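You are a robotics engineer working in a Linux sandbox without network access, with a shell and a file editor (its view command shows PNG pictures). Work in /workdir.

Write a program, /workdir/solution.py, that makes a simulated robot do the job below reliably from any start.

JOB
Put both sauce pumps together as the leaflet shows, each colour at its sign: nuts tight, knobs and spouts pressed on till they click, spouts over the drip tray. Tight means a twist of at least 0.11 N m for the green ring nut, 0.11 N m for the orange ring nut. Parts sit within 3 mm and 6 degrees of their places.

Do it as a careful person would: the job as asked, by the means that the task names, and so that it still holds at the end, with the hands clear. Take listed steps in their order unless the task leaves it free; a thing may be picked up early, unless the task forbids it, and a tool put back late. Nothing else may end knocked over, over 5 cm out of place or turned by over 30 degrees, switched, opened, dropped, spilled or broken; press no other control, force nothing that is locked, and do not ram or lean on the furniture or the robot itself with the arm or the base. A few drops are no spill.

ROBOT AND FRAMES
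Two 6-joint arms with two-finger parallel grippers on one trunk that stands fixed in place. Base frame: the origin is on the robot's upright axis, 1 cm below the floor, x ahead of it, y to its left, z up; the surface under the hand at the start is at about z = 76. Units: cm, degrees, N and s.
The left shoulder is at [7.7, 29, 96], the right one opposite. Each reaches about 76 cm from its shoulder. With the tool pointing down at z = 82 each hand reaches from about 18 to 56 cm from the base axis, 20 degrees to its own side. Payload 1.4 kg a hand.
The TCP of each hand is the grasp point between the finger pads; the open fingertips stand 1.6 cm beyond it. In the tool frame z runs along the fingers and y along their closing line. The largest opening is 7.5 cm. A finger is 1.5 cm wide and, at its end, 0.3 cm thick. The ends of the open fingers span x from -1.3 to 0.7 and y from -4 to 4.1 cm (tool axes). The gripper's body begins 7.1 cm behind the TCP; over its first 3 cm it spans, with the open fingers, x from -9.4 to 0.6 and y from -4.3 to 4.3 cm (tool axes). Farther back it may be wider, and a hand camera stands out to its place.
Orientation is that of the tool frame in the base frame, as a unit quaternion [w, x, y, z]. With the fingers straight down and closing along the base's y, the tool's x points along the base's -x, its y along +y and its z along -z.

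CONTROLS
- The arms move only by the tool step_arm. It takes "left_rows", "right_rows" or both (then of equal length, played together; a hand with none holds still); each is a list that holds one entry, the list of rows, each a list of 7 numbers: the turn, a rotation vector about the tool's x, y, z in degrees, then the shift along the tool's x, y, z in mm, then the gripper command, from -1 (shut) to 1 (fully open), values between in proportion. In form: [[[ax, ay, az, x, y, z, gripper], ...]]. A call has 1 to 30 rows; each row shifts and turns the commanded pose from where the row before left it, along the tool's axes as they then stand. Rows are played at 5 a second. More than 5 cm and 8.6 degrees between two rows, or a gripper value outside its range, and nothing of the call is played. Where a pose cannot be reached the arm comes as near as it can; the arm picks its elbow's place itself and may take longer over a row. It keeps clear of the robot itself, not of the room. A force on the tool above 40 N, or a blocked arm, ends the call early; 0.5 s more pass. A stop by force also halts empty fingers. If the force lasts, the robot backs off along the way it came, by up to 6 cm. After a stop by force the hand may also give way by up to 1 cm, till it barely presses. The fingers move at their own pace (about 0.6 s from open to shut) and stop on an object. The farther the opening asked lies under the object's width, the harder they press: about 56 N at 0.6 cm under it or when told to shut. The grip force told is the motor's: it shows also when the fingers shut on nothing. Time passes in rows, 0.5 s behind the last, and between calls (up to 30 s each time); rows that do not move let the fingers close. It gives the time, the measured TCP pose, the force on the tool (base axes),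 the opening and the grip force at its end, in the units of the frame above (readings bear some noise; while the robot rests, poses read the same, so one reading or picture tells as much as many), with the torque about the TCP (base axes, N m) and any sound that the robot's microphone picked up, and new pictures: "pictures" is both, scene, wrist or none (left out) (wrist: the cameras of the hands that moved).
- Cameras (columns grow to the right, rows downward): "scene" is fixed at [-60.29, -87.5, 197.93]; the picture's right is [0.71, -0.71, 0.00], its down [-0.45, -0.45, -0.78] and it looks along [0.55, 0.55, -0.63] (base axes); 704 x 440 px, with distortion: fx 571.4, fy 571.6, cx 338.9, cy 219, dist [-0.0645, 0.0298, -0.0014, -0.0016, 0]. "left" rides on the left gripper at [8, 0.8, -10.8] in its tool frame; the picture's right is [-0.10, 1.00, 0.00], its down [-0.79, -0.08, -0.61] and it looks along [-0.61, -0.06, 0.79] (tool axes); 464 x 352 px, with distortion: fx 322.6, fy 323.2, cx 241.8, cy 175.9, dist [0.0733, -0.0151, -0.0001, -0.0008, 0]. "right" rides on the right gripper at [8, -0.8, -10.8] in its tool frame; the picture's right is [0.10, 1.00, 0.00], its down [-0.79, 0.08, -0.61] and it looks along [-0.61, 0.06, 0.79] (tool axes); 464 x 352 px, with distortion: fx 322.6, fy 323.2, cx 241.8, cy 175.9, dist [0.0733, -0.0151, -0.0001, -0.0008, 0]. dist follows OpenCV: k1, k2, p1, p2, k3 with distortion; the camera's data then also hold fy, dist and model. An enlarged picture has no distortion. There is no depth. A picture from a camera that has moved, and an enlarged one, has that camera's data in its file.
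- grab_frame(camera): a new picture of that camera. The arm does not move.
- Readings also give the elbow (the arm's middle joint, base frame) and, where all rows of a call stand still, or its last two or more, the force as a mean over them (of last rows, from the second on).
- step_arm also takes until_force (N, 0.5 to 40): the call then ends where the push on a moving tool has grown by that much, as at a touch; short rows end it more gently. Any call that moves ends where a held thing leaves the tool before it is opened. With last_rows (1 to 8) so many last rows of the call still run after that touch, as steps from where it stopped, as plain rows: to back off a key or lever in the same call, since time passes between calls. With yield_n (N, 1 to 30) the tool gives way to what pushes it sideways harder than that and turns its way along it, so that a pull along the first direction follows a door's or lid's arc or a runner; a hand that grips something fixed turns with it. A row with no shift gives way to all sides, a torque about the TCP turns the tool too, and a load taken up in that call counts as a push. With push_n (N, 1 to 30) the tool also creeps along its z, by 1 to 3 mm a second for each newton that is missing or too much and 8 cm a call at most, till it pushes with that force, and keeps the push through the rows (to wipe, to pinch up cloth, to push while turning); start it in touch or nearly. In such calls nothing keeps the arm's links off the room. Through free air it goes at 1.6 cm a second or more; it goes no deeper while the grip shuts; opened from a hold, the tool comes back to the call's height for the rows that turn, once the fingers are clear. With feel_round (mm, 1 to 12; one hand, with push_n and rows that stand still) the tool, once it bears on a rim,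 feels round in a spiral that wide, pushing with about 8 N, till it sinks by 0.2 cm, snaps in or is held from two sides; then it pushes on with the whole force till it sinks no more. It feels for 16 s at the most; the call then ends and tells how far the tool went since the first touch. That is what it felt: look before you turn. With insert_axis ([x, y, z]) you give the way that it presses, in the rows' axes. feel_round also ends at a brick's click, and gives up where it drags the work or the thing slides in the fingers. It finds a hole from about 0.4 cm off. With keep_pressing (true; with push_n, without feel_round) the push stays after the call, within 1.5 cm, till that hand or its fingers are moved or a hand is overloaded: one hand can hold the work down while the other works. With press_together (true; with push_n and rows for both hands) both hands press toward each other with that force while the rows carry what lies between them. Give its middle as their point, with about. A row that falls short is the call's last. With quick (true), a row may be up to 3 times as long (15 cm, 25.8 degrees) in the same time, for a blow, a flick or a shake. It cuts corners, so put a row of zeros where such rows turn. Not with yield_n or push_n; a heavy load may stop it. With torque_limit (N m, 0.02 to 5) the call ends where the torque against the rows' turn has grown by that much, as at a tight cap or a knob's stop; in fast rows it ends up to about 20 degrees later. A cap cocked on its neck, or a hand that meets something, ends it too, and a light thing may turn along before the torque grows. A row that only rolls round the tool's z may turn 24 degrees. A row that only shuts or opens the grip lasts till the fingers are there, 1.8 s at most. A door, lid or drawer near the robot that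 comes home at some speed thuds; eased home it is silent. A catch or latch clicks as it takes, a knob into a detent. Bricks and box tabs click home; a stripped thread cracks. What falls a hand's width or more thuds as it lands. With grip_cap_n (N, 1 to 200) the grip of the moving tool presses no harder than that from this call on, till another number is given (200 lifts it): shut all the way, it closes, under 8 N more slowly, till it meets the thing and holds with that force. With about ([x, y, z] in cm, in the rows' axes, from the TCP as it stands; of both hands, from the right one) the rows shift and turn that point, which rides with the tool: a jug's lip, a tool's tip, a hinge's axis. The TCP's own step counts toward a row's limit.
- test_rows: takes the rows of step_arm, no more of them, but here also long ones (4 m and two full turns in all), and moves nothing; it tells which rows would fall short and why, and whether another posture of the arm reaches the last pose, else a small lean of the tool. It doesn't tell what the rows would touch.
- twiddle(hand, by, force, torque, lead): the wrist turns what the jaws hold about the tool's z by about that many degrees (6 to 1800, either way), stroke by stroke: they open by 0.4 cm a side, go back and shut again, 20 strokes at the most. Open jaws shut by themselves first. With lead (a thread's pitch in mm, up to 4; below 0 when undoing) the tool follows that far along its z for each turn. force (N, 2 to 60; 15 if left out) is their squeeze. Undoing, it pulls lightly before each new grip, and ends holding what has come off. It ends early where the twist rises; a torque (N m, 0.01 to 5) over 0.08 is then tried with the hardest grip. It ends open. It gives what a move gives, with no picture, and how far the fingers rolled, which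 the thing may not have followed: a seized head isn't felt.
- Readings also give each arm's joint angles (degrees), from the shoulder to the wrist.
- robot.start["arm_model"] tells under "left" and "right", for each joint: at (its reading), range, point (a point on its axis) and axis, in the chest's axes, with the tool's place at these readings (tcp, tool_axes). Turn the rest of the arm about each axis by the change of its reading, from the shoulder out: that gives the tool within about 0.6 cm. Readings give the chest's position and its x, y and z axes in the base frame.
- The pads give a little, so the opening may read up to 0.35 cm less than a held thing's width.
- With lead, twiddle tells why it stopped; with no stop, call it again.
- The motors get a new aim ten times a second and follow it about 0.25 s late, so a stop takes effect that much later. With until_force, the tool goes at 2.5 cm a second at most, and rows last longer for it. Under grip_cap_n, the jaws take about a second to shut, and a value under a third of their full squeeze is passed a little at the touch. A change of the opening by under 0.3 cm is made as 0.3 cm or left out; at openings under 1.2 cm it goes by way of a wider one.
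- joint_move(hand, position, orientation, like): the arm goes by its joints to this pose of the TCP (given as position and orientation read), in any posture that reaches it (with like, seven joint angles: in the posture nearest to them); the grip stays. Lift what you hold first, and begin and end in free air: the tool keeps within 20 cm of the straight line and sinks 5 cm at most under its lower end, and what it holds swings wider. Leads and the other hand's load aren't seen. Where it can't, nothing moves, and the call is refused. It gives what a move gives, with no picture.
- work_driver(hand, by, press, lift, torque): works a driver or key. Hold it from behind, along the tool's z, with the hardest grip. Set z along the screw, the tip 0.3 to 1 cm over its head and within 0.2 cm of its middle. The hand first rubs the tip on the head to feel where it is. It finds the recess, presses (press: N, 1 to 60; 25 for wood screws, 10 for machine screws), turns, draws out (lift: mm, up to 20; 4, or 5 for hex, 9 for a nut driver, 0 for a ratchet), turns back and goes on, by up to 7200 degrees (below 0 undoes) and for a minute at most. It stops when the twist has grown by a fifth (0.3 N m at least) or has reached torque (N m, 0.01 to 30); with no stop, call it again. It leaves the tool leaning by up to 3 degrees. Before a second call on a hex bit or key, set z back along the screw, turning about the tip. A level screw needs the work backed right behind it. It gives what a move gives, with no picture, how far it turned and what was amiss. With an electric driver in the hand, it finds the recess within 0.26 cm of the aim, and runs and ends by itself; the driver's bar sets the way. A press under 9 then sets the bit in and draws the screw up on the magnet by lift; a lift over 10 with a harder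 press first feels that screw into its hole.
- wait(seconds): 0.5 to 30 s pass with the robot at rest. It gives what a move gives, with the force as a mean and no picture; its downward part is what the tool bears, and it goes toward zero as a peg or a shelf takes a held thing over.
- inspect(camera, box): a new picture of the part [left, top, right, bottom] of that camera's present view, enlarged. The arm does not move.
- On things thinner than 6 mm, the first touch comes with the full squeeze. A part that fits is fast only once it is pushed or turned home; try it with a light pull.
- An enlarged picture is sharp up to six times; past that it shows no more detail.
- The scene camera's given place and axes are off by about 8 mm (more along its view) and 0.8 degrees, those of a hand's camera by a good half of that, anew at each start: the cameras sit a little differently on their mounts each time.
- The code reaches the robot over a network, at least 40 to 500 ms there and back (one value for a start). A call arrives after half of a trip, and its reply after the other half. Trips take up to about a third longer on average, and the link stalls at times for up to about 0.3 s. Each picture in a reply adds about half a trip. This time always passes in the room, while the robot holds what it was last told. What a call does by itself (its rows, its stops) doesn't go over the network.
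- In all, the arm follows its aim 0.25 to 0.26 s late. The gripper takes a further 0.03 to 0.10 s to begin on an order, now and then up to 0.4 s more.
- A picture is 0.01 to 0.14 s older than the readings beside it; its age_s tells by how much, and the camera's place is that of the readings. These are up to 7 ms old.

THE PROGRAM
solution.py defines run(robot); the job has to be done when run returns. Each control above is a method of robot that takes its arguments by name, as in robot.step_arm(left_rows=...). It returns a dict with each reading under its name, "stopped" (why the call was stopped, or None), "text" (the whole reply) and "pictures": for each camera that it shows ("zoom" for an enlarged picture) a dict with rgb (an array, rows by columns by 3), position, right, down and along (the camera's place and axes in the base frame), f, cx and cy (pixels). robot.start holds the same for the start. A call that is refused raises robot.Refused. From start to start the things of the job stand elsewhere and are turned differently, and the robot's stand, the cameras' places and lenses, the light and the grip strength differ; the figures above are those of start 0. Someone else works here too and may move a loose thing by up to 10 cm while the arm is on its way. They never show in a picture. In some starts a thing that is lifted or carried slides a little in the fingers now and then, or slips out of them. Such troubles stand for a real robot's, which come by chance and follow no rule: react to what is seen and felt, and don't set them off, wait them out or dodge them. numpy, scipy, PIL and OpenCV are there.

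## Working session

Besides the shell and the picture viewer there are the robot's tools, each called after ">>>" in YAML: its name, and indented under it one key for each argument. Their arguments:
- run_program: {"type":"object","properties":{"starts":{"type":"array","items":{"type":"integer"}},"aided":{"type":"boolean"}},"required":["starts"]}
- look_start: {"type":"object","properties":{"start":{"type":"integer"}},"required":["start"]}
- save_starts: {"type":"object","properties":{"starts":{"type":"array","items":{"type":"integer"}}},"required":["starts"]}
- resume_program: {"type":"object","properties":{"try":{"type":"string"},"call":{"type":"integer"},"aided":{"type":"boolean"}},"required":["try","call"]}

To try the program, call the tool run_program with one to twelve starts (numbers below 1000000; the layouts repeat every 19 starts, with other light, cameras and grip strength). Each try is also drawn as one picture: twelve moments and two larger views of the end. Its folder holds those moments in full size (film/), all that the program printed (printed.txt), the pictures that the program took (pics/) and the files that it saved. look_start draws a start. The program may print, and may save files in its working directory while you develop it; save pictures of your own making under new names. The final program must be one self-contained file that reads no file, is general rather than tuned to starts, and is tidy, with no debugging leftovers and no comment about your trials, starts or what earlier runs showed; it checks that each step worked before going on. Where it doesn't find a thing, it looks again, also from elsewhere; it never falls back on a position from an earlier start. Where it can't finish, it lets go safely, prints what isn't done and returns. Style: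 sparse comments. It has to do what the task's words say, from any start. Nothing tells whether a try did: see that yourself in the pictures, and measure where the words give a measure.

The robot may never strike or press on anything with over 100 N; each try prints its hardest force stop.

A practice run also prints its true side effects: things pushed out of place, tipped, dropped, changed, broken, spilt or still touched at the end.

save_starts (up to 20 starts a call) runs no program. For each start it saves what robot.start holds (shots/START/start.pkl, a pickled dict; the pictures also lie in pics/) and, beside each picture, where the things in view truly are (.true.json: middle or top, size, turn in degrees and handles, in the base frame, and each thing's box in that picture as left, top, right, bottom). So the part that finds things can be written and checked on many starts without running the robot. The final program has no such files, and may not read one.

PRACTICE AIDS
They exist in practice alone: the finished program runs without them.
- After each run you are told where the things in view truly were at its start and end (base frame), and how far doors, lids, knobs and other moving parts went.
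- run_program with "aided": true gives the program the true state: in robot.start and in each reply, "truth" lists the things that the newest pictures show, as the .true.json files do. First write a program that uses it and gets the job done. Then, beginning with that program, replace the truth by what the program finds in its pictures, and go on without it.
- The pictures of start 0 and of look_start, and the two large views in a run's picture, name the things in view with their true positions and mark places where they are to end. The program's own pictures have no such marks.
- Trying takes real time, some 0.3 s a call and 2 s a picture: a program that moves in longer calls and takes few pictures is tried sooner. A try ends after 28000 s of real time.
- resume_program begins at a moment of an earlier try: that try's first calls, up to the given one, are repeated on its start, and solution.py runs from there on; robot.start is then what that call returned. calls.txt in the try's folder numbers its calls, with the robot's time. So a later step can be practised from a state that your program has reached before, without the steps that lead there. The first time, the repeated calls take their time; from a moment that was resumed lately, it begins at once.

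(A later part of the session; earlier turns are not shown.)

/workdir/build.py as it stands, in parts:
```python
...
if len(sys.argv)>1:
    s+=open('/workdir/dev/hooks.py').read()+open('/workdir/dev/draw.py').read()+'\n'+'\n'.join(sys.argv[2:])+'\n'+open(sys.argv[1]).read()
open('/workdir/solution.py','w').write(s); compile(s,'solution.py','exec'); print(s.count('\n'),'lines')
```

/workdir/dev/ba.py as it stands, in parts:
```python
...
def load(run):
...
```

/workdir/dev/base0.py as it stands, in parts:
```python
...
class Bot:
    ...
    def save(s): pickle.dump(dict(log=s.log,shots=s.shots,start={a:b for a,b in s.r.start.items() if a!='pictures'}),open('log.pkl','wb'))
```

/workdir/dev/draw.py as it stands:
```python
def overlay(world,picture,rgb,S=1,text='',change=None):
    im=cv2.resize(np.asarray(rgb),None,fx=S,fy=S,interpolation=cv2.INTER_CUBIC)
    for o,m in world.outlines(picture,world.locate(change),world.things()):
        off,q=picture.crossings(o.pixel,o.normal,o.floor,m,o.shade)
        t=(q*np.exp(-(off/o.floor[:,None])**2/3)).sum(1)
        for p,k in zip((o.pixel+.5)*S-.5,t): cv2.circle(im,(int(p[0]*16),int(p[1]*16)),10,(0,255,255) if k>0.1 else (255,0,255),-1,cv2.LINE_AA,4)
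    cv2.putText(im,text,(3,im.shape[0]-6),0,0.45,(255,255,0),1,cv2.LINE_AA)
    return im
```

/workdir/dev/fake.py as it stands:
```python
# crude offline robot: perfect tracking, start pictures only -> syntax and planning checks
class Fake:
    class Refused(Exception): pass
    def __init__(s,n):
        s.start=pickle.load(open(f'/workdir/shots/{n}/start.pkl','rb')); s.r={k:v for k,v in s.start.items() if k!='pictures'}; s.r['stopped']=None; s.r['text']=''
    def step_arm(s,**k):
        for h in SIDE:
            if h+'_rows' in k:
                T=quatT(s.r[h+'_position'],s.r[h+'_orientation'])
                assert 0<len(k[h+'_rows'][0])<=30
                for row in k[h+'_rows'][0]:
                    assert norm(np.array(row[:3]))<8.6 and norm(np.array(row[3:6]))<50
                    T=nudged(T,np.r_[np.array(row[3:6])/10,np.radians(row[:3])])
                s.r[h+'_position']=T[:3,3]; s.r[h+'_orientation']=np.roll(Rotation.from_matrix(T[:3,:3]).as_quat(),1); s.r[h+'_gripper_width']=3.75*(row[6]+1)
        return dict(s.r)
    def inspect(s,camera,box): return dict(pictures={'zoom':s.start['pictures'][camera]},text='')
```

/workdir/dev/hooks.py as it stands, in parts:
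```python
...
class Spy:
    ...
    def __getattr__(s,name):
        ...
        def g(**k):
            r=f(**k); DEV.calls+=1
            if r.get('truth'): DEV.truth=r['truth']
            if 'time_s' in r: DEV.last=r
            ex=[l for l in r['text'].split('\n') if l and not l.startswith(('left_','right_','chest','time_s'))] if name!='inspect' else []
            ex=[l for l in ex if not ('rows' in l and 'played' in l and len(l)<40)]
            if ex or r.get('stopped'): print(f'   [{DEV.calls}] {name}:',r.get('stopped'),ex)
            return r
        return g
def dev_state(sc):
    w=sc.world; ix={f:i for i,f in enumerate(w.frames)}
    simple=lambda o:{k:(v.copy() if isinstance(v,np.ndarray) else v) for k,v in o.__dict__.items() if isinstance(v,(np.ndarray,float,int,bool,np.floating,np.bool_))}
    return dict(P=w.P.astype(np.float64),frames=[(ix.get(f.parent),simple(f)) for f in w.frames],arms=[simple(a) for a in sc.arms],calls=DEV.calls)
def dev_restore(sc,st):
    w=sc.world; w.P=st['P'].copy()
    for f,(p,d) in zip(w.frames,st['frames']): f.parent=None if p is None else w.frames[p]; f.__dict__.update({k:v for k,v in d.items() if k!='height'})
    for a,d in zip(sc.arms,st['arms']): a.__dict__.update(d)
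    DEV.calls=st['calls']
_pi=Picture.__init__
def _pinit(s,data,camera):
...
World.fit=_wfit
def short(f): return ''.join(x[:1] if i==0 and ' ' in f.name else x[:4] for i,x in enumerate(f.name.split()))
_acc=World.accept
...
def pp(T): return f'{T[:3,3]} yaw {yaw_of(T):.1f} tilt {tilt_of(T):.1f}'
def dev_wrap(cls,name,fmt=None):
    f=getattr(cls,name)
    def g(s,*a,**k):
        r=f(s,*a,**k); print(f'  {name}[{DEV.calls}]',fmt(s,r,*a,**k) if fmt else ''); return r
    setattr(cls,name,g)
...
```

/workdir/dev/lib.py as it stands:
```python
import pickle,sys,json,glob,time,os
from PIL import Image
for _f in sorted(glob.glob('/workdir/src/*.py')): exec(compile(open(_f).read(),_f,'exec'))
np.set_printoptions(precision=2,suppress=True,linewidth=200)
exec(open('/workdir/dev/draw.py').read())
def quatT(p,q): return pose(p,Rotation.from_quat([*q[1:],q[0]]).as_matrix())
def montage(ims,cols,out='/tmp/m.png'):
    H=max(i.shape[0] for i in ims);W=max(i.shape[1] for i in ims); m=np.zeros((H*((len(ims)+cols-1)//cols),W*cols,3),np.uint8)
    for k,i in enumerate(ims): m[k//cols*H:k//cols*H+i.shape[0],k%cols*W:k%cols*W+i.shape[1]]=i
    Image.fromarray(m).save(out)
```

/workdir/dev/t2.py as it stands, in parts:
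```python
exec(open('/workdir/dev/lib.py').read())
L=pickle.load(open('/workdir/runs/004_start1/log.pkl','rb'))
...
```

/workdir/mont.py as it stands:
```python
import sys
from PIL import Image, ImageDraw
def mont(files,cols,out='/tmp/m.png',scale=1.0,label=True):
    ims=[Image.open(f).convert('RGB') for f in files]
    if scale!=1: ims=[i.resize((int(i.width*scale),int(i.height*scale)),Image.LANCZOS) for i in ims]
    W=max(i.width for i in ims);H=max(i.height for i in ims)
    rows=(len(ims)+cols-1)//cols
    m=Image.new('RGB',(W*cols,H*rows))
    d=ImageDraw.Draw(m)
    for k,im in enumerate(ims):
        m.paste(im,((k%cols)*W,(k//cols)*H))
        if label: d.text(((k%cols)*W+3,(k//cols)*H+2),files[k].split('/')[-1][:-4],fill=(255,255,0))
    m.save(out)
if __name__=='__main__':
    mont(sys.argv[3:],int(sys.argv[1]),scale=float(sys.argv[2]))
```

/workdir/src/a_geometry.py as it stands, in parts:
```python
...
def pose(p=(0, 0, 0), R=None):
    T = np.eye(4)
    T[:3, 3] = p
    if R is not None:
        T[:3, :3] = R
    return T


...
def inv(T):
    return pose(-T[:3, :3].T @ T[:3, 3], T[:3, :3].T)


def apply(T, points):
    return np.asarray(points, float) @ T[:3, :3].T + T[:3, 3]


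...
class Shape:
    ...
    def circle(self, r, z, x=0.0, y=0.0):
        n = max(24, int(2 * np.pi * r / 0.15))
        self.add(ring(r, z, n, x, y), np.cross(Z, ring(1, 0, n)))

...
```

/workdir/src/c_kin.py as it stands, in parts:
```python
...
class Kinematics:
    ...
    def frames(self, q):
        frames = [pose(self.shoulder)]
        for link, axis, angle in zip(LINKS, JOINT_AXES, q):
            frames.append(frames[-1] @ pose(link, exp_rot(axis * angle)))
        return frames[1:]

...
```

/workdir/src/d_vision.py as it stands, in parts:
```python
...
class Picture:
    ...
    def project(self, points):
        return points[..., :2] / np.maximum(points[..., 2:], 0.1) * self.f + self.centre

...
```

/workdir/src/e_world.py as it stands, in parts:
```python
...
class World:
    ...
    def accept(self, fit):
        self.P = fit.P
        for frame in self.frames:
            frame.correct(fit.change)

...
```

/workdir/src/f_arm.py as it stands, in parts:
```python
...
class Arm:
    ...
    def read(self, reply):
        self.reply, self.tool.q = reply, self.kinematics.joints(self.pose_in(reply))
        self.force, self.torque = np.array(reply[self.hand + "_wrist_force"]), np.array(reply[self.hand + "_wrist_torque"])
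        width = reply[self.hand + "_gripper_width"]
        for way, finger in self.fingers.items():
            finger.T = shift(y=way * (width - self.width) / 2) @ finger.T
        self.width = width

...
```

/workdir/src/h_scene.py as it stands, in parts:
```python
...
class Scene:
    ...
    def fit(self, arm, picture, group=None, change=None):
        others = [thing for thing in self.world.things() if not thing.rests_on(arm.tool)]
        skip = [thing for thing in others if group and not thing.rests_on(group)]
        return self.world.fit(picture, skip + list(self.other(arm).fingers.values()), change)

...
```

>>> run_program:
  starts: [0,1,2,3]
  aided: true

```text
start 0: the program ran to its end; ended at 87 s after 48 calls; force stops 0; side effects: none; picture: runs/007_start0/film.png
truly, at the start (base frame, cm): sauce station middle [35.5, 2.5, 78.3], turned -94.0 degrees; sauce jar middle [46.8, 19.9, 80.7], turned -92.0 degrees; green jar lid middle [47.1, 30.4, 77.9], turned -92.0 degrees; green pump barrel middle [34.7, 18.3, 81.3], turned -92.0 degrees; valve ball middle [27.9, 15.5, 77.3], turned 8.0 degrees; pump spring middle [25.9, 23.6, 78.5], turned -92.0 degrees; green piston middle [35.0, 25.1, 80.7], turned -92.0 degrees; portion collar middle [26.1, 29.1, 77.3], turned -92.0 degrees; sauce jar middle [45.6, -15.4, 80.7], turned -92.0 degrees; orange jar lid middle [45.2, -25.9, 77.9], turned -92.0 degrees; orange pump barrel middle [33.6, -13.0, 81.3], turned -92.0 degrees; valve ball middle [27.2, -11.5, 77.3], turned 23.0 degrees; orange piston middle [33.4, -19.8, 80.7], turned -92.0 degrees; portion collar middle [24.3, -23.2, 77.3], turned -92.0 degrees; green ring nut middle [26.3, 35.1, 77.3], turned -92.0 degrees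; green pump knob middle [31.6, 30.5, 77.7], turned -92.0 degrees
truly, at the end (base frame, cm): sauce station middle [38.5, 3.2, 78.3], turned -94.0 degrees; sauce jar middle [46.8, 19.9, 80.7], turned -92.0 degrees; green jar lid middle [47.1, 30.4, 77.9], turned -92.0 degrees; green pump barrel middle [34.7, 18.3, 81.3], turned -92.0 degrees; valve ball middle [27.9, 15.5, 77.3], turned 8.0 degrees; pump spring middle [25.9, 23.6, 78.5], turned -92.0 degrees; green piston middle [35.0, 25.1, 80.7], turned -92.0 degrees; portion collar middle [26.1, 29.1, 77.3], turned -92.0 degrees; sauce jar middle [45.6, -15.4, 80.7], turned -92.0 degrees; orange jar lid middle [45.2, -25.9, 77.9], turned -92.0 degrees; orange pump barrel middle [33.6, -13.0, 81.3], turned -92.0 degrees; valve ball middle [27.2, -11.5, 77.3], turned 23.0 degrees; pump spring middle [24.5, -17.7, 78.5], turned -92.0 degrees; orange piston middle [33.4, -19.8, 80.7], turned -92.0 degrees; portion collar middle [24.3, -23.2, 77.3], turned -92.0 degrees; green ring nut middle [26.3, 35.1, 77.3], turned -92.0 degrees

start 1: the program ran to its end; ended at 69 s after 48 calls; force stops 0; side effects: none; picture: runs/007_start1/film.png
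truly, at the start (base frame, cm): sauce station middle [45.5, 3.3, 77.1], turned -94.0 degrees; sauce jar middle [55.2, 20.5, 79.5], turned -92.0 degrees; green jar lid middle [55.6, 31.0, 76.7], turned -92.0 degrees; green pump barrel middle [43.1, 19.0, 80.1], turned -92.0 degrees; valve ball middle [32.3, 3.0, 75.6], turned -157.0 degrees; pump spring middle [34.3, 24.4, 77.3], turned -92.0 degrees; green piston middle [43.4, 25.8, 79.5], turned -92.0 degrees; portion collar middle [34.6, 29.9, 76.1], turned -92.0 degrees; sauce jar middle [53.8, -14.9, 79.5], turned -94.0 degrees; orange jar lid middle [53.2, -25.4, 76.7], turned -94.0 degrees; orange pump barrel middle [42.0, -12.2, 80.1], turned -94.0 degrees; valve ball middle [36.6, -10.7, 76.1], turned -99.0 degrees; pump spring middle [32.7, -16.6, 77.3], turned -94.0 degrees; orange piston middle [41.6, -19.0, 79.5], turned -94.0 degrees; portion collar middle [32.3, -22.1, 76.1], turned -94.0 degrees; green ring nut middle [34.8, 35.9, 76.1], turned -92.0 degrees
truly, at the end (base frame, cm): sauce station middle [45.5, 3.3, 77.1], turned -94.0 degrees; sauce jar middle [55.2, 20.5, 79.5], turned -92.0 degrees; green jar lid middle [55.6, 31.0, 76.7], turned -92.0 degrees; green pump barrel middle [43.1, 19.0, 80.1], turned -92.0 degrees; valve ball middle [32.3, 3.0, 75.6], turned -157.0 degrees; pump spring middle [34.3, 24.4, 77.3], turned -92.0 degrees; green piston middle [43.4, 25.8, 79.5], turned -92.0 degrees; portion collar middle [34.6, 29.9, 76.1], turned -92.0 degrees; sauce jar middle [53.8, -14.9, 79.5], turned -94.0 degrees; orange jar lid middle [53.2, -25.4, 76.7], turned -94.0 degrees; orange pump barrel middle [42.0, -12.2, 80.1], turned -94.0 degrees; valve ball middle [36.6, -10.7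, 76.1], turned -99.0 degrees; pump spring middle [32.7, -16.6, 77.3], turned -94.0 degrees; orange piston middle [41.6, -19.0, 79.5], turned -94.0 degrees; portion collar middle [32.3, -22.1, 76.1], turned -94.0 degrees; green ring nut middle [34.8, 35.9, 76.1], turned -92.0 degrees

start 2: the program ran to its end; ended at 76 s after 48 calls; force stops 0; side effects: none; picture: runs/007_start2/film.png
truly, at the start (base frame, cm): sauce station middle [47.4, 1.0, 77.1], turned -83.0 degrees; sauce jar middle [54.7, 19.8, 79.6], turned -83.0 degrees; green jar lid middle [53.4, 30.2, 76.7], turned -83.0 degrees; green pump barrel middle [38.3, 14.7, 80.2], turned -146.0 degrees; valve ball middle [34.3, 4.9, 75.6], turned 138.0 degrees; pump spring middle [33.5, 20.2, 77.3], turned -83.0 degrees; green piston middle [42.2, 23.1, 79.6], turned -83.0 degrees; portion collar middle [32.8, 25.7, 76.1], turned -83.0 degrees; sauce jar middle [60.6, -14.9, 79.6], turned -83.0 degrees; orange jar lid middle [61.8, -25.3, 76.7], turned -83.0 degrees; orange pump barrel middle [44.7, -12.5, 80.2], turned -95.0 degrees; valve ball middle [39.4, -14.9, 76.1], turned -83.0 degrees; pump spring middle [40.1, -20.4, 77.3], turned -83.0 degrees; orange piston middle [49.3, -21.1, 79.6], turned -83.0 degrees; portion collar middle [40.8, -25.8, 76.1], turned -83.0 degrees; green ring nut middle [32.1, 31.6, 76.2], turned -83.0 degrees
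truly, at the end (base frame, cm): sauce station middle [47.4, 1.0, 77.1], turned -83.0 degrees; sauce jar middle [54.7, 19.8, 79.6], turned -83.0 degrees; green jar lid middle [53.4, 30.2, 76.7], turned -83.0 degrees; green pump barrel middle [38.3, 14.7, 80.2], turned -146.0 degrees; valve ball middle [34.3, 4.9, 75.6], turned 138.0 degrees; pump spring middle [33.5, 20.2, 77.3], turned -83.0 degrees; green piston middle [42.2, 23.1, 79.6], turned -83.0 degrees; portion collar middle [32.8, 25.7, 76.1], turned -83.0 degrees; sauce jar middle [60.6, -14.9, 79.6], turned -83.0 degrees; orange jar lid middle [61.8, -25.3, 76.7], turned -83.0 degrees; orange pump barrel middle [44.7, -12.5, 80.2], turned -95.0 degrees; valve ball middle [39.4, -14.9, 76.1], turned -83.0 degrees; pump spring middle [40.1, -20.4, 77.3], turned -83.0 degrees; orange piston middle [49.3, -21.1, 79.6], turned -83.0 degrees; portion collar middle [40.8, -25.8, 76.1], turned -83.0 degrees; green ring nut middle [32.1, 31.6, 76.2], turned -83.0 degrees

start 3: the program ran to its end; ended at 14 s after 10 calls; force stops 0; side effects: none; picture: runs/007_start3/film.png
truly, at the start (base frame, cm): sauce station middle [38.2, 17.4, 77.4], turned -88.0 degrees; sauce jar middle [42.3, 35.5, 79.8], turned -85.0 degrees; green jar lid middle [41.3, 46.0, 77.0], turned -85.0 degrees; green pump barrel middle [22.0, 17.9, 79.9], turned 86.0 degrees; pump spring middle [21.1, 36.6, 77.6], turned -85.0 degrees; green piston middle [29.9, 39.2, 79.8], turned -85.0 degrees; portion collar middle [20.6, 42.0, 76.4], turned -85.0 degrees; sauce jar middle [45.5, 0.3, 79.8], turned -85.0 degrees; orange jar lid middle [46.5, -10.2, 77.0], turned -85.0 degrees; orange pump barrel middle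 [33.4, 1.1, 80.4], turned -85.0 degrees; valve ball middle [26.1, -1.0, 76.4], turned 118.0 degrees; pump spring middle [24.9, -4.7, 77.6], turned -85.0 degrees; orange piston middle [34.0, -5.6, 79.8], turned -85.0 degrees; portion collar middle [25.4, -10.1, 76.4], turned -85.0 degrees; green ring nut middle [20.0, 48.0, 76.4], turned -85.0 degrees; green pump knob middle [25.9, 44.0, 76.8], turned -85.0 degrees
truly, at the end (base frame, cm): sauce station middle [38.2, 17.4, 77.4], turned -88.0 degrees; sauce jar middle [42.3, 35.5, 79.8], turned -85.0 degrees; green jar lid middle [41.3, 46.0, 77.0], turned -85.0 degrees; green pump barrel middle [22.0, 17.9, 79.9], turned 86.0 degrees; valve ball middle [23.1, 28.3, 76.4], turned -108.0 degrees; pump spring middle [21.1, 36.6, 77.6], turned -85.0 degrees; green piston middle [29.9, 39.2, 79.8], turned -85.0 degrees; portion collar middle [20.6, 42.0, 76.4], turned -85.0 degrees; sauce jar middle [45.5, 0.3, 79.8], turned -85.0 degrees; orange jar lid middle [46.5, -10.2, 77.0], turned -85.0 degrees; orange pump barrel middle [33.4, 1.1, 80.4], turned -85.0 degrees; orange piston middle [34.0, -5.6, 79.8], turned -85.0 degrees; green ring nut middle [20.0, 48.0, 76.4], turned -85.0 degrees; green pump knob middle [25.9, 44.0, 76.8], turned -85.0 degrees; green spout middle [28.8, 49.5, 78.8], turned -85.0 degrees; orange pump knob middle [31.0, -11.1, 76.8], turned -85.0 degrees
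```

```bash
cd /workdir; cut -c1-220 runs/007_start0/printed.txt | grep -v '^ *$' | head -70; for i in 1 2 3; do grep -E 'gauge|real|Trouble|station|true' runs/007_start$i/printed.txt | cut -c1-200; done; cat runs/007_start3/printed.txt | cut -c1-200| head -20
```

```text
   [1] step_arm: None ["left joints allow a turn about the tool's z of: [140.0, -110.0]"]
   [2] step_arm: None ["right joints allow a turn about the tool's z of: [110.0, -140.0]"]
   [3] step_arm: None ["left joints allow a turn about the tool's z of: [140.0, -110.0]"]
   look 4 l x1.0 lfing:81 lfing:82 gtray:70 gjar:74 glid:67 gbarr:64 gpist:77 gknob:68 gspou:66
   [5] step_arm: None ["left joints allow a turn about the tool's z of: [140.0, -110.0]"]
   [6] step_arm: None ["left joints allow a turn about the tool's z of: [140.0, -110.0]"]
  gauge_friction[6] [0.22 0.63 0.56 0.61 0.68 0.28]
   [7] step_arm: None ["left joints allow a turn about the tool's z of: [120.0, -120.0]"]
  travel[7] left to [31.96 25.48 96.88] err [-0.03  0.06 -0.06] q [-10.   6.   9.  72.   0.   1.]
   look 8 l x1.0 lfing:70 lfing:80 gtray:75 gjar:82 glid:64 gbarr:64 gpist:72 gknob:79 gspou:63
   [9] step_arm: None ["left joints allow a turn about the tool's z of: [180.0, -80.0]"]
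  travel[9] left to [23.81 23.12 97.01] err [0.08 0.09 0.18] q [-19. -17.  30.  66.   7. -40.]
   look 10 l x1.0 lfing:77 lfing:79 gtray:76 gjar:76 glid:66 gbarr:67 gspri:80 gpist:72 gnut:79 gcoll:74 gknob:76 gspou:39
   [11] step_arm: None ["left joints allow a turn about the tool's z of: [120.0, -120.0]"]
  travel[11] left to [32.59 26.59 95.56] err [-0.03 -0.1  -0.1 ] q [-8. -9. 29. 47. -0.  2.]
   look 12 l x1.0 lfing:76 lfing:69 gtray:78 gjar:79 glid:69 gbarr:69 gpist:73 gspou:49
   [13] step_arm: None ["left joints allow a turn about the tool's z of: [80.0, -170.0]"]
  travel[13] left to [26.49 28.64 97.45] err [-0.07  0.01  0.23] q [ -9. -11.  25.  68.  -2.  34.]
   look 14 l x1.0 lfing:76 lfing:69 gtray:72 gjar:74 glid:68 gbarr:72 gball:70 gspri:81 gpist:67 gcoll:60 gknob:64 gspou:65
   [15] step_arm: None ["left joints allow a turn about the tool's z of: [120.0, -120.0]"]
  travel[15] left to [27.65  7.21 96.43] err [ 0.01  0.14 -0.24] q [-47.  10.   8.  59.   0.   2.]
   look 16 l x1.0 lfing:73 lfing:80 stat:64
   [17] step_arm: None ["left joints allow a turn about the tool's z of: [80.0, -160.0]"]
  travel[17] left to [ 29.21  14.2  102.85] err [-0.3   0.01 -0.  ] q [-26. -20.  26.  47. -24.  32.]
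   look 18 l x1.0 lfing:73 lfing:82 stat:80
   [19] step_arm: None ["right joints allow a turn about the tool's z of: [110.0, -140.0]"]
   look 20 r x1.0 rfing:63 rfing:80 otray:69 ojar:68 olid:52 obarr:58 opist:66 oknob:71 ospou:57
   [21] step_arm: None ["right joints allow a turn about the tool's z of: [110.0, -140.0]"]
   [22] step_arm: None ["right joints allow a turn about the tool's z of: [110.0, -140.0]"]
  gauge_friction[22] [0.22 0.53 0.64 0.76 0.67 0.44]
   [23] step_arm: None ["right joints allow a turn about the tool's z of: [120.0, -120.0]"]
  travel[23] right to [ 30.53 -21.38  97.74] err [ 0.04 -0.05  0.13] q [19.  7.  9. 73. -1. -1.]
   look 24 r x1.0 rfing:75 rfing:75 otray:71 ojar:78 olid:45 obarr:66 oball:72 opist:68 oknob:73 ospou:75
   [25] step_arm: None ["right joints allow a turn about the tool's z of: [70.0, -180.0]"]
  travel[25] right to [ 22.69 -19.27  96.93] err [ 0.15  0.06 -0.15] q [ 31. -15.  30.  66.  -8.  44.]
   look 26 r x1.0 rfing:70 rfing:80 otray:69 ojar:76 olid:58 obarr:67 oball:55 ospri:75 opist:74 onut:68 ocoll:72 oknob:70 ospou:46
   [27] step_arm: None ["right joints allow a turn about the tool's z of: [120.0, -120.0]"]
  travel[27] right to [ 32.09 -23.21  95.55] err [-0.23  0.13  0.16] q [15. -9. 29. 49. -1.  2.]
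   look 28 r x1.0 rfing:69 rfing:75 otray:78 ojar:63 olid:58 obarr:61 opist:60
   [29] step_arm: None ["right joints allow a turn about the tool's z of: [160.0, -90.0]"]
  travel[29] right to [ 26.61 -23.82  97.25] err [ 0.19 -0.19 -0.15] q [ 21.  -7.  24.  68.   1. -30.]
   look 30 r x1.0 rfing:49 rfing:78 otray:74 ojar:67 olid:57 obarr:60 oball:60 ospri:71 opist:68 ocoll:74 oknob:75 ospou:67
   [31] step_arm: None ["right joints allow a turn about the tool's z of: [120.0, -120.0]"]
  travel[31] right to [26.29 -4.4  95.  ] err [0.11 0.28 0.04] q [52.  4. 18. 47. -1.  3.]
   look 32 r x1.0 rfing:72 rfing:81 stat:71
   [33] step_arm: None ["right joints allow a turn about the tool's z of: [130.0, -110.0]"]
  travel[33] right to [ 28.62  -7.64 102.88] err [-0.21 -0.01  0.01] q [ 41. -15.  23.  42.   9. -10.]
   look 34 r x1.0 rfing:67 rfing:78 stat:78 gtray:71 gjar:66 glid:45 gbarr:66 gball:8 gspri:45 gpist:38 gnut:75 gcoll:61 gknob:77 gspou:67
station [34.62  2.79 76.07] yaw -3.2 tilt 0.0
[ 1.03 -0.28  0.21  3.51 -0.15 -1.27]
[ 0.03 -0.38 -0.16  1.88  1.59 -2.95]
true [35.5  2.5 76. ] yaw -4.0 tilt 0.0
   [35] step_arm: None ["left joints allow a turn about the tool's z of: [120.0, -130.0]"]
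  travel[35] left to [22.66 18.87 93.78] err [ 0.21 -0.18 -0.05] q [-35. -14.  35.  55.   0.   2.]
   look 36 l x1.0 lfing:61 lfing:73 stat:71 gtray:73 gjar:71 glid:79 gbarr:65 gball:65 gspri:67 gpist:71 gknob:60 otray:77 ojar:57 oball:0 ospri:59 oknob:41
   look 37 l x4.9 gtray:72 gball:35
   [38] step_arm: None ["left joints allow a turn about the tool's z of: [70.0, -120.0]"]
  travel[38] left to [23.93 17.6  84.34] err [ 0.14 -0.03  0.31] q [-35. -28.  72.   7.  -1.   1.]
   look 39 l x1.0 lfing:81 lfing:65 stat:28 gtray:73 gjar:80 gbarr:72 gball:24 gspri:84 gpist:42 otray:64 ojar:60 obarr:34 oball:1 opist:52 oknob:47 ospou:74
   look 40 l x3.4 stat:4 gtray:75 gball:11
   [41] step_arm: None ["left joints allow a turn about the tool's z of: [80.0, -160.0]"]
  travel[41] left to [ 29.54  13.88 102.67] err [-0.22  0.08 -0.41] q [-26. -19.  26.  47. -23.  32.]
   [42] step_arm: None ["right joints allow a turn about the tool's z of: [120.0, -130.0]"]
  travel[42] right to [ 23.   -15.2   93.85] err [-0.08 -0.11 -0.01] q [41. -9. 32. 56. -2.  2.]
   look 43 r x1.0 rfing:62 rfing:70 stat:24 gtray:81 gjar:20 gball:4 gspri:45 gnut:52 otray:69 ojar:67 olid:41 obarr:56 oball:64 ospri:76 opist:65
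   look 44 r x4.9 otray:53 oball:45
   [45] step_arm: None ["right joints allow a turn about the tool's z of: [120.0, -130.0]"]
  travel[45] right to [ 22.98 -14.92  87.75] err [ 0.24 -0.05  0.09] q [ 41. -19.  55.  27.  -2.   2.]
   look 46 r x1.0 rfing:55 rfing:75 stat:31 gtray:64 gjar:33 gball:9 gspri:47 gnut:38 gcoll:43 otray:68 ojar:67 olid:48 obarr:68 oball:59 ospri:82 opist:65
   look 47 r x4.1 otray:68 oball:47 ospri:70
  gauge_friction[6] [0.25 0.58 0.61 0.85 0.48 0.23]
  gauge_friction[22] [0.24 0.66 0.61 0.56 0.63 0.17]
station [45.73  2.54 74.72] yaw -4.9 tilt 0.0
true [45.5  3.3 74.8] yaw -4.0 tilt 0.0
real 62.862120389938354
  gauge_friction[6] [0.15 0.44 0.47 0.55 0.72 0.33]
  gauge_friction[22] [0.18 0.52 0.62 0.69 0.42 0.59]
station [47.64 -0.17 74.91] yaw 5.0 tilt 0.0
true [47.4  1.  74.8] yaw 7.0 tilt 0.0
real 67.5558774471283
    raise Trouble(f"the {tray.name} was not found")
<run_path>.Trouble: the green tray was not found
real 15.286630153656006
   [1] step_arm: None ["left joints allow a turn about the tool's z of: [140.0, -110.0]"]
   [2] step_arm: None ["right joints allow a turn about the tool's z of: [110.0, -140.0]"]
   [3] step_arm: None ["left joints allow a turn about the tool's z of: [140.0, -110.0]"]
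   [5] step_arm: None ["left joints allow a turn about the tool's z of: [120.0, -140.0]"]
   [7] step_arm: None ["left joints allow a turn about the tool's z of: [160.0, -90.0]"]
   [9] step_arm: None ["left joints allow a turn about the tool's z of: [150.0, -110.0]"]
Traceback (most recent call last):
  File "solution.py", line 1208, in run
    sc.survey()
    ~~~~~~~~~^^
  File "solution.py", line 1109, in survey
    raise Trouble(f"the {tray.name} was not found")
<run_path>.Trouble: the green tray was not found
real 15.286630153656006
                                                                                                                                                                                                        
```

```bash
cd /workdir && sed -i "s/('left_','right_','chest','time_s')/('left_','right_','chest','time_s','left joints','right joints')/" dev/hooks.py && python3 mont.py 4 0.8 runs/007_start3/pics/00[468]_zoom.png runs/007_start3/pics/010_zoom.png runs/007_start{0,1,2}/pics/0{37,40,44,47}_zoom.png
```

```text
Traceback (most recent call last):
  File "/workdir/mont.py", line 15, in <module>
    mont(sys.argv[3:],int(sys.argv[1]),scale=float(sys.argv[2]))
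    ~~~~^^^^^^^^^^^^^^^^^^^^^^^^^^^^^^^^^^^^^^^^^^^^^^^^^^^^^^^^
  File "/workdir/mont.py", line 4, in mont
    ims=[Image.open(f).convert('RGB') for f in files]
         ~~~~~~~~~~^^^
FileNotFoundError: [Errno 2] No such file or directory: 'runs/007_start0/pics/037_zoom.png'
```

View /tmp/m.png

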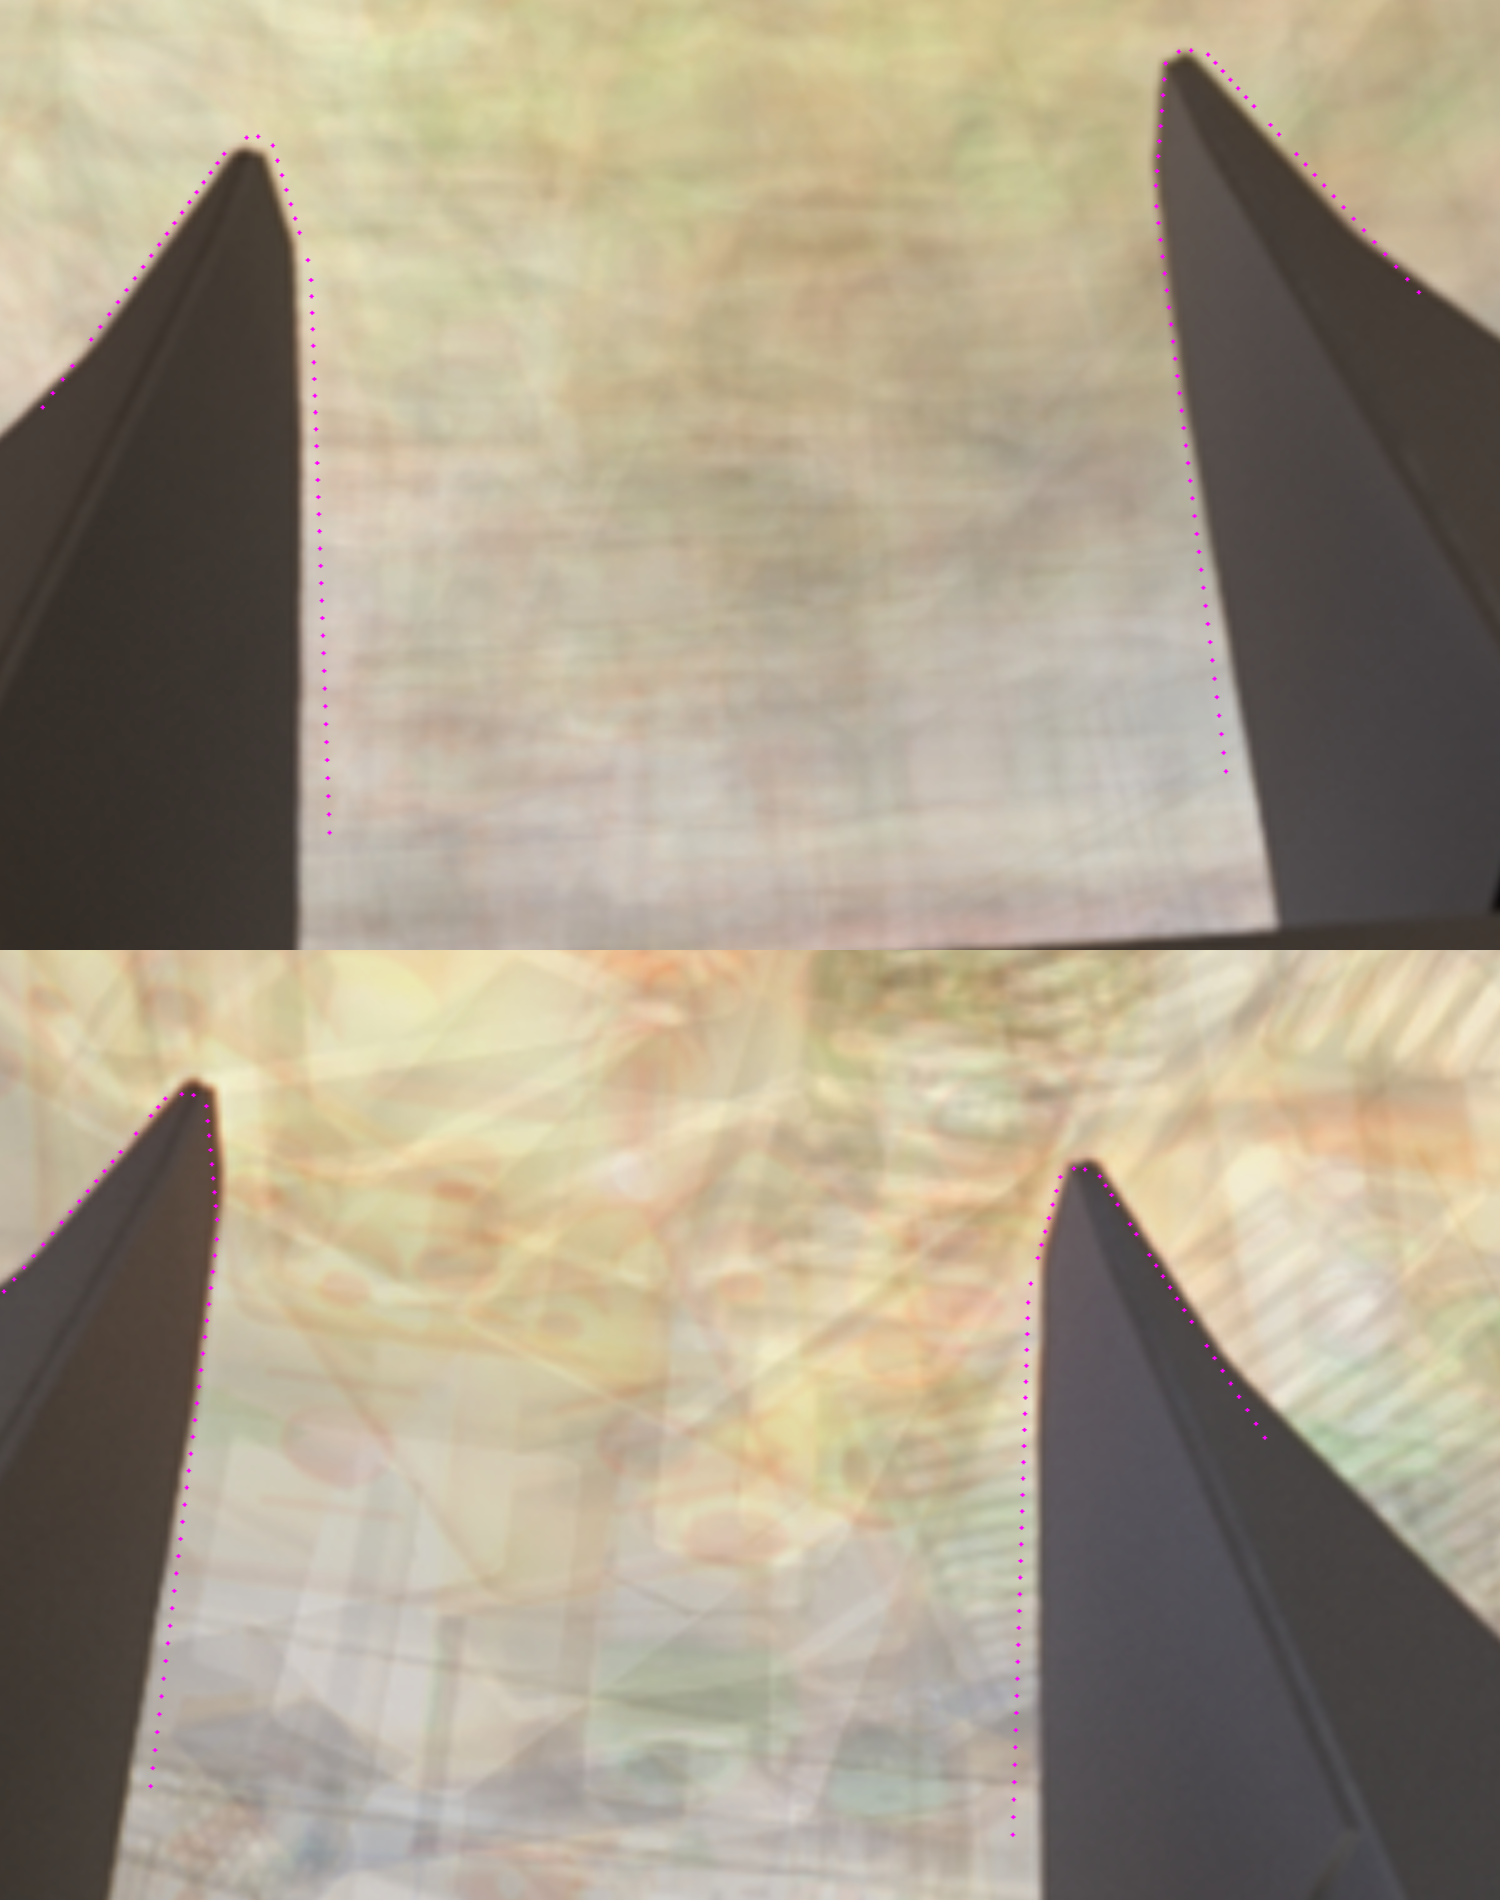

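```bash
cd /workdir && rm /tmp/m.png; ls runs/007_start0 runs/007_start0/* | tr '\n' ' '; du -sh runs/007_start0; df -h /workdir | tail -1
```

```text
runs/007_start0/calls.txt runs/007_start0/film.png runs/007_start0/printed.txt runs/007_start0/solution.py runs/007_start0/start.pkl  runs/007_start0: calls.txt film film.png looks pics printed.txt solution.py start.pkl  runs/007_start0/film: 00_0s.png 01_5s.png 02_19s.png 03_26s.png 04_33s.png 05_40s.png 06_52s.png 07_60s.png 08_67s.png 09_73s.png 10_86s.png 11_87s.png  runs/007_start0/looks: 0004.jpg 0004.pkl 0008.jpg 0008.pkl 0010.jpg 0010.pkl 0012.jpg 0012.pkl 0014.jpg 0014.pkl 0016.jpg 0016.pkl 0018.jpg 0018.pkl 0020.jpg 0020.pkl 0024.jpg 0024.pkl 0026.jpg 0026.pkl 0028.jpg 0028.pkl 0030.jpg 0030.pkl 0032.jpg 0032.pkl 0034.jpg 0034.pkl 0036.jpg 0036.pkl 0037.jpg 0037.pkl 0039.jpg 0039.pkl 0040.jpg 0040.pkl 0043.jpg 0043.pkl 0044.jpg 0044.pkl 0046.jpg 0046.pkl 0047.jpg 0047.pkl  runs/007_start0/pics: 000_left.json 000_left.png 000_right.json 000_right.png 000_scene.json 000_scene.png 005_zoom.json 005_zoom.png 010_zoom.json 010_zoom.png 013_zoom.json 013_zoom.png 015_zoom.json 015_zoom.png 018_zoom.json 018_zoom.png 020_zoom.json 020_zoom.png 023_zoom.json 023_zoom.png 025_zoom.json 025_zoom.png 031_zoom.json 031_zoom.png 033_zoom.json 033_zoom.png 036_zoom.json 036_zoom.png 038_zoom.json 038_zoom.png 041_zoom.json 041_zoom.png 043_zoom.json 043_zoom.png 046_zoom.json 046_zoom.png 047_zoom.json 047_zoom.png 049_zoom.json 049_zoom.png 050_zoom.json 050_zoom.png 055_zoom.json 055_zoom.png 056_zoom.json 056_zoom.png 058_zoom.json 058_zoom.png 059_zoom.json 059_zoom.png 29M	runs/007_start0
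/dev/vda        252G  1.6G   80G   2% /
```

```bash
cd /workdir && head -12 runs/007_start0/calls.txt; cat > see.py <<'EOF'
# python3 see.py COLS SCALE run:ids ...   (id with r suffix = raw picture)
import sys,pickle,cv2,numpy as np,glob
from PIL import Image
ims=[]
for a in sys.argv[3:]:
    run,ids=a.split(':'); run=run.replace('s','_start')
    for i in ids.split(','):
        f=f'/workdir/runs/{run}/looks/{int(i.rstrip("r")):04d}'
        im=cv2.imdecode(pickle.load(open(f+'.pkl','rb'))['rgb'],1) if i.endswith('r') or not glob.glob(f+'.jpg') else np.array(Image.open(f+'.jpg'))
        im=cv2.resize(im,None,fx=float(sys.argv[2]),fy=float(sys.argv[2]),interpolation=cv2.INTER_AREA if float(sys.argv[2])<1 else cv2.INTER_CUBIC)
        cv2.putText(im,f'{run[4:]} {i}',(3,12),0,0.4,(255,255,0),1,cv2.LINE_AA); ims.append(im)
cols=int(sys.argv[1]); H,W=ims[0].shape[:2]; m=np.zeros((H*((len(ims)+cols-1)//cols),W*cols,3),np.uint8)
for k,i in enumerate(ims): m[k//cols*H:k//cols*H+H,k%cols*W:k%cols*W+W]=i
Image.fromarray(m).save('/tmp/m.png')
EOF
python3 see.py 4 0.75 007s3:4r,6r,8r,10r 007s0:37r,40r,44r,47r 007s1:37r,40r,44r,47r 007s2:37r,40r,44r,47r
```

```text
1 2.1 s step_arm
2 3.9 s step_arm
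3 5.2 s step_arm
4 5.5 s inspect
5 10.1 s step_arm
6 13.4 s step_arm
7 15.6 s step_arm
8 15.9 s inspect
9 19.1 s step_arm
10 19.4 s inspect
11 22.4 s step_arm
12 22.8 s inspect
```

View /tmp/m.png

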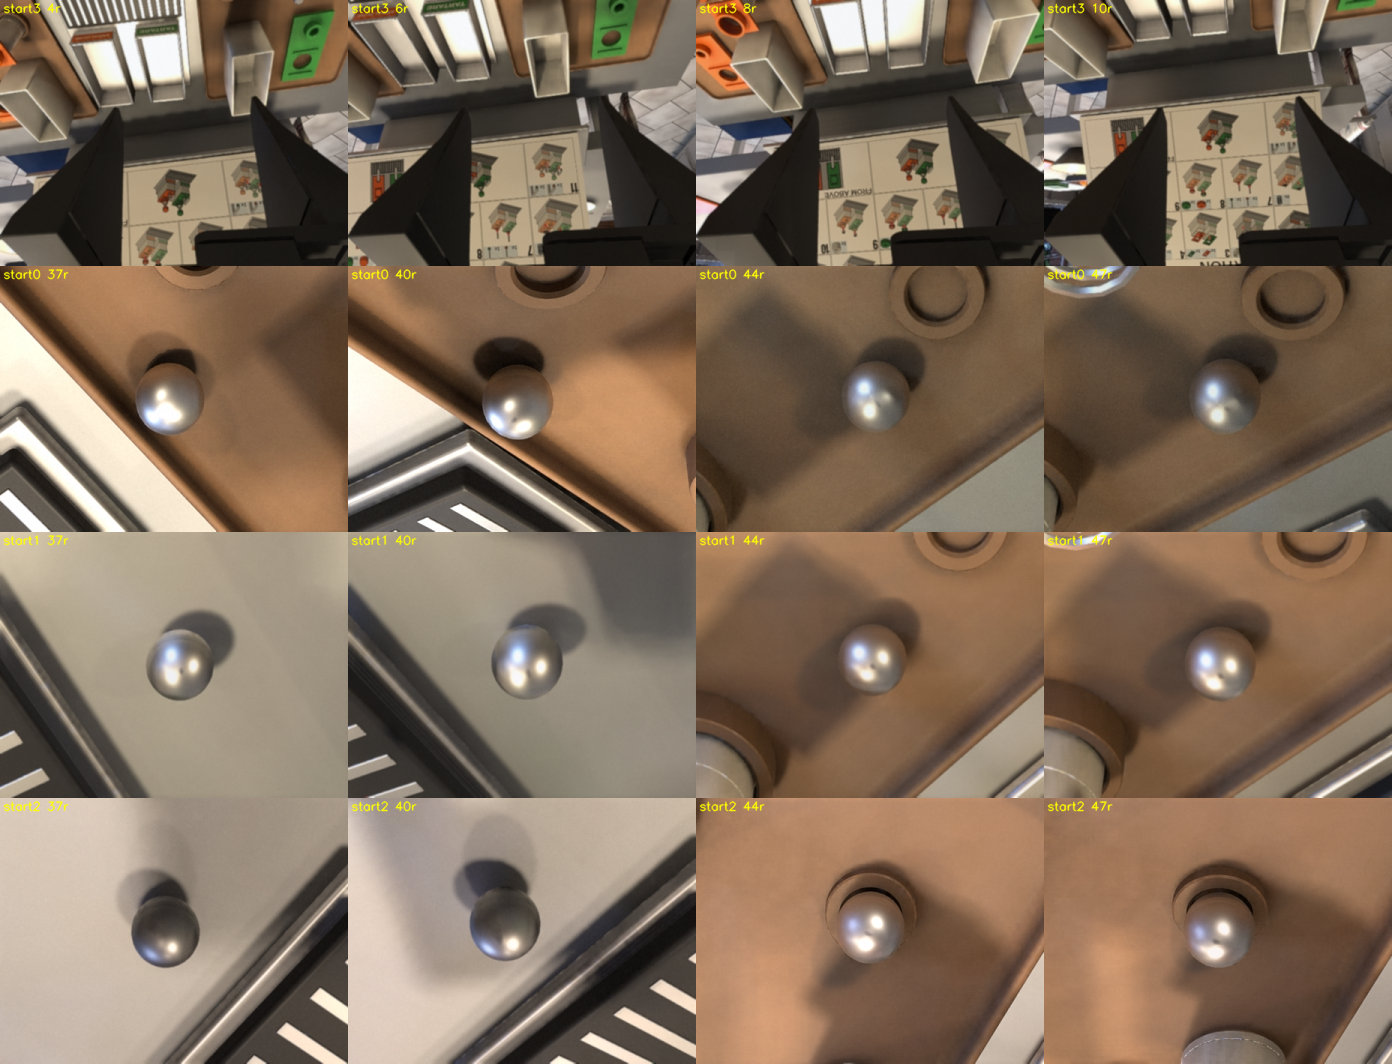

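```bash
cd /workdir && cat > dev/replay.py <<'EOF'
exec(open('/workdir/dev/lib.py').read()); exec(open('/workdir/dev/fake.py').read())
_h=open('/workdir/dev/hooks.py').read()
class DEV: calls=0
exec(_h[_h.index('def dev_state'):_h.index('_pi=Picture')]); exec(_h[_h.index('def short'):_h.index('_acc=')]); exec(_h[_h.index('def pp('):_h.index('def dev_wrap')])
_sc={}
def load(run,i):
    run='/workdir/runs/'+run.replace('s','_start')
    if run not in _sc:
        r=Fake(0); r.start=pickle.load(open(run+'/start.pkl','rb')); _sc.clear(); _sc[run]=(globals().get('Job') or Scene)(r)
    sc=_sc[run]; d=pickle.load(open(f'{run}/looks/{int(i):04d}.pkl','rb')); dev_restore(sc,d['state'])
    rgb=cv2.imdecode(d['rgb'],1); pic=Picture({**d['data'],'rgb':rgb},sc.world.frames[d['cam']]); pic.rgb=rgb; pic.skip=[sc.world.frames[k] for k in d['skip']]; pic.truth=d['truth']
    return sc,pic
def looks(run): return sorted(int(f[-8:-4]) for f in glob.glob('/workdir/runs/'+run.replace('s','_start')+'/looks/*.pkl'))
EOF
cat > /tmp/t.py <<'EOF'
exec(open('/workdir/dev/replay.py').read())
ims=[]
for run in('007s0','007s1','007s2'):
  for i in (12,18,28,34):
    sc,pic=load(run,36); S=sc.station.pose()
    sc,pic=load(run,i); sc.world.accept(sc.world.fit(pic,pic.skip))
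    im=pic.rgb.copy(); M=inv(pic.camera.pose())@S
    for a,b in(((17.4,-22,15.5),(17.4,22,15.5)),((17.4,22,15.5),(27,22,42)),((17.4,-22,15.5),(27,-22,42)),((16.7,-22,14),(16.7,22,14))):
        for p in pic.project(apply(M,np.linspace(a,b,23))): cv2.circle(im,(int(p[0]),int(p[1])),1,(255,0,255),-1)
    ims.append(cv2.resize(im,None,fx=.75,fy=.75,interpolation=cv2.INTER_AREA))
montage(ims,4)
EOF
python3 /tmp/t.py
```

```text
(no output)
```

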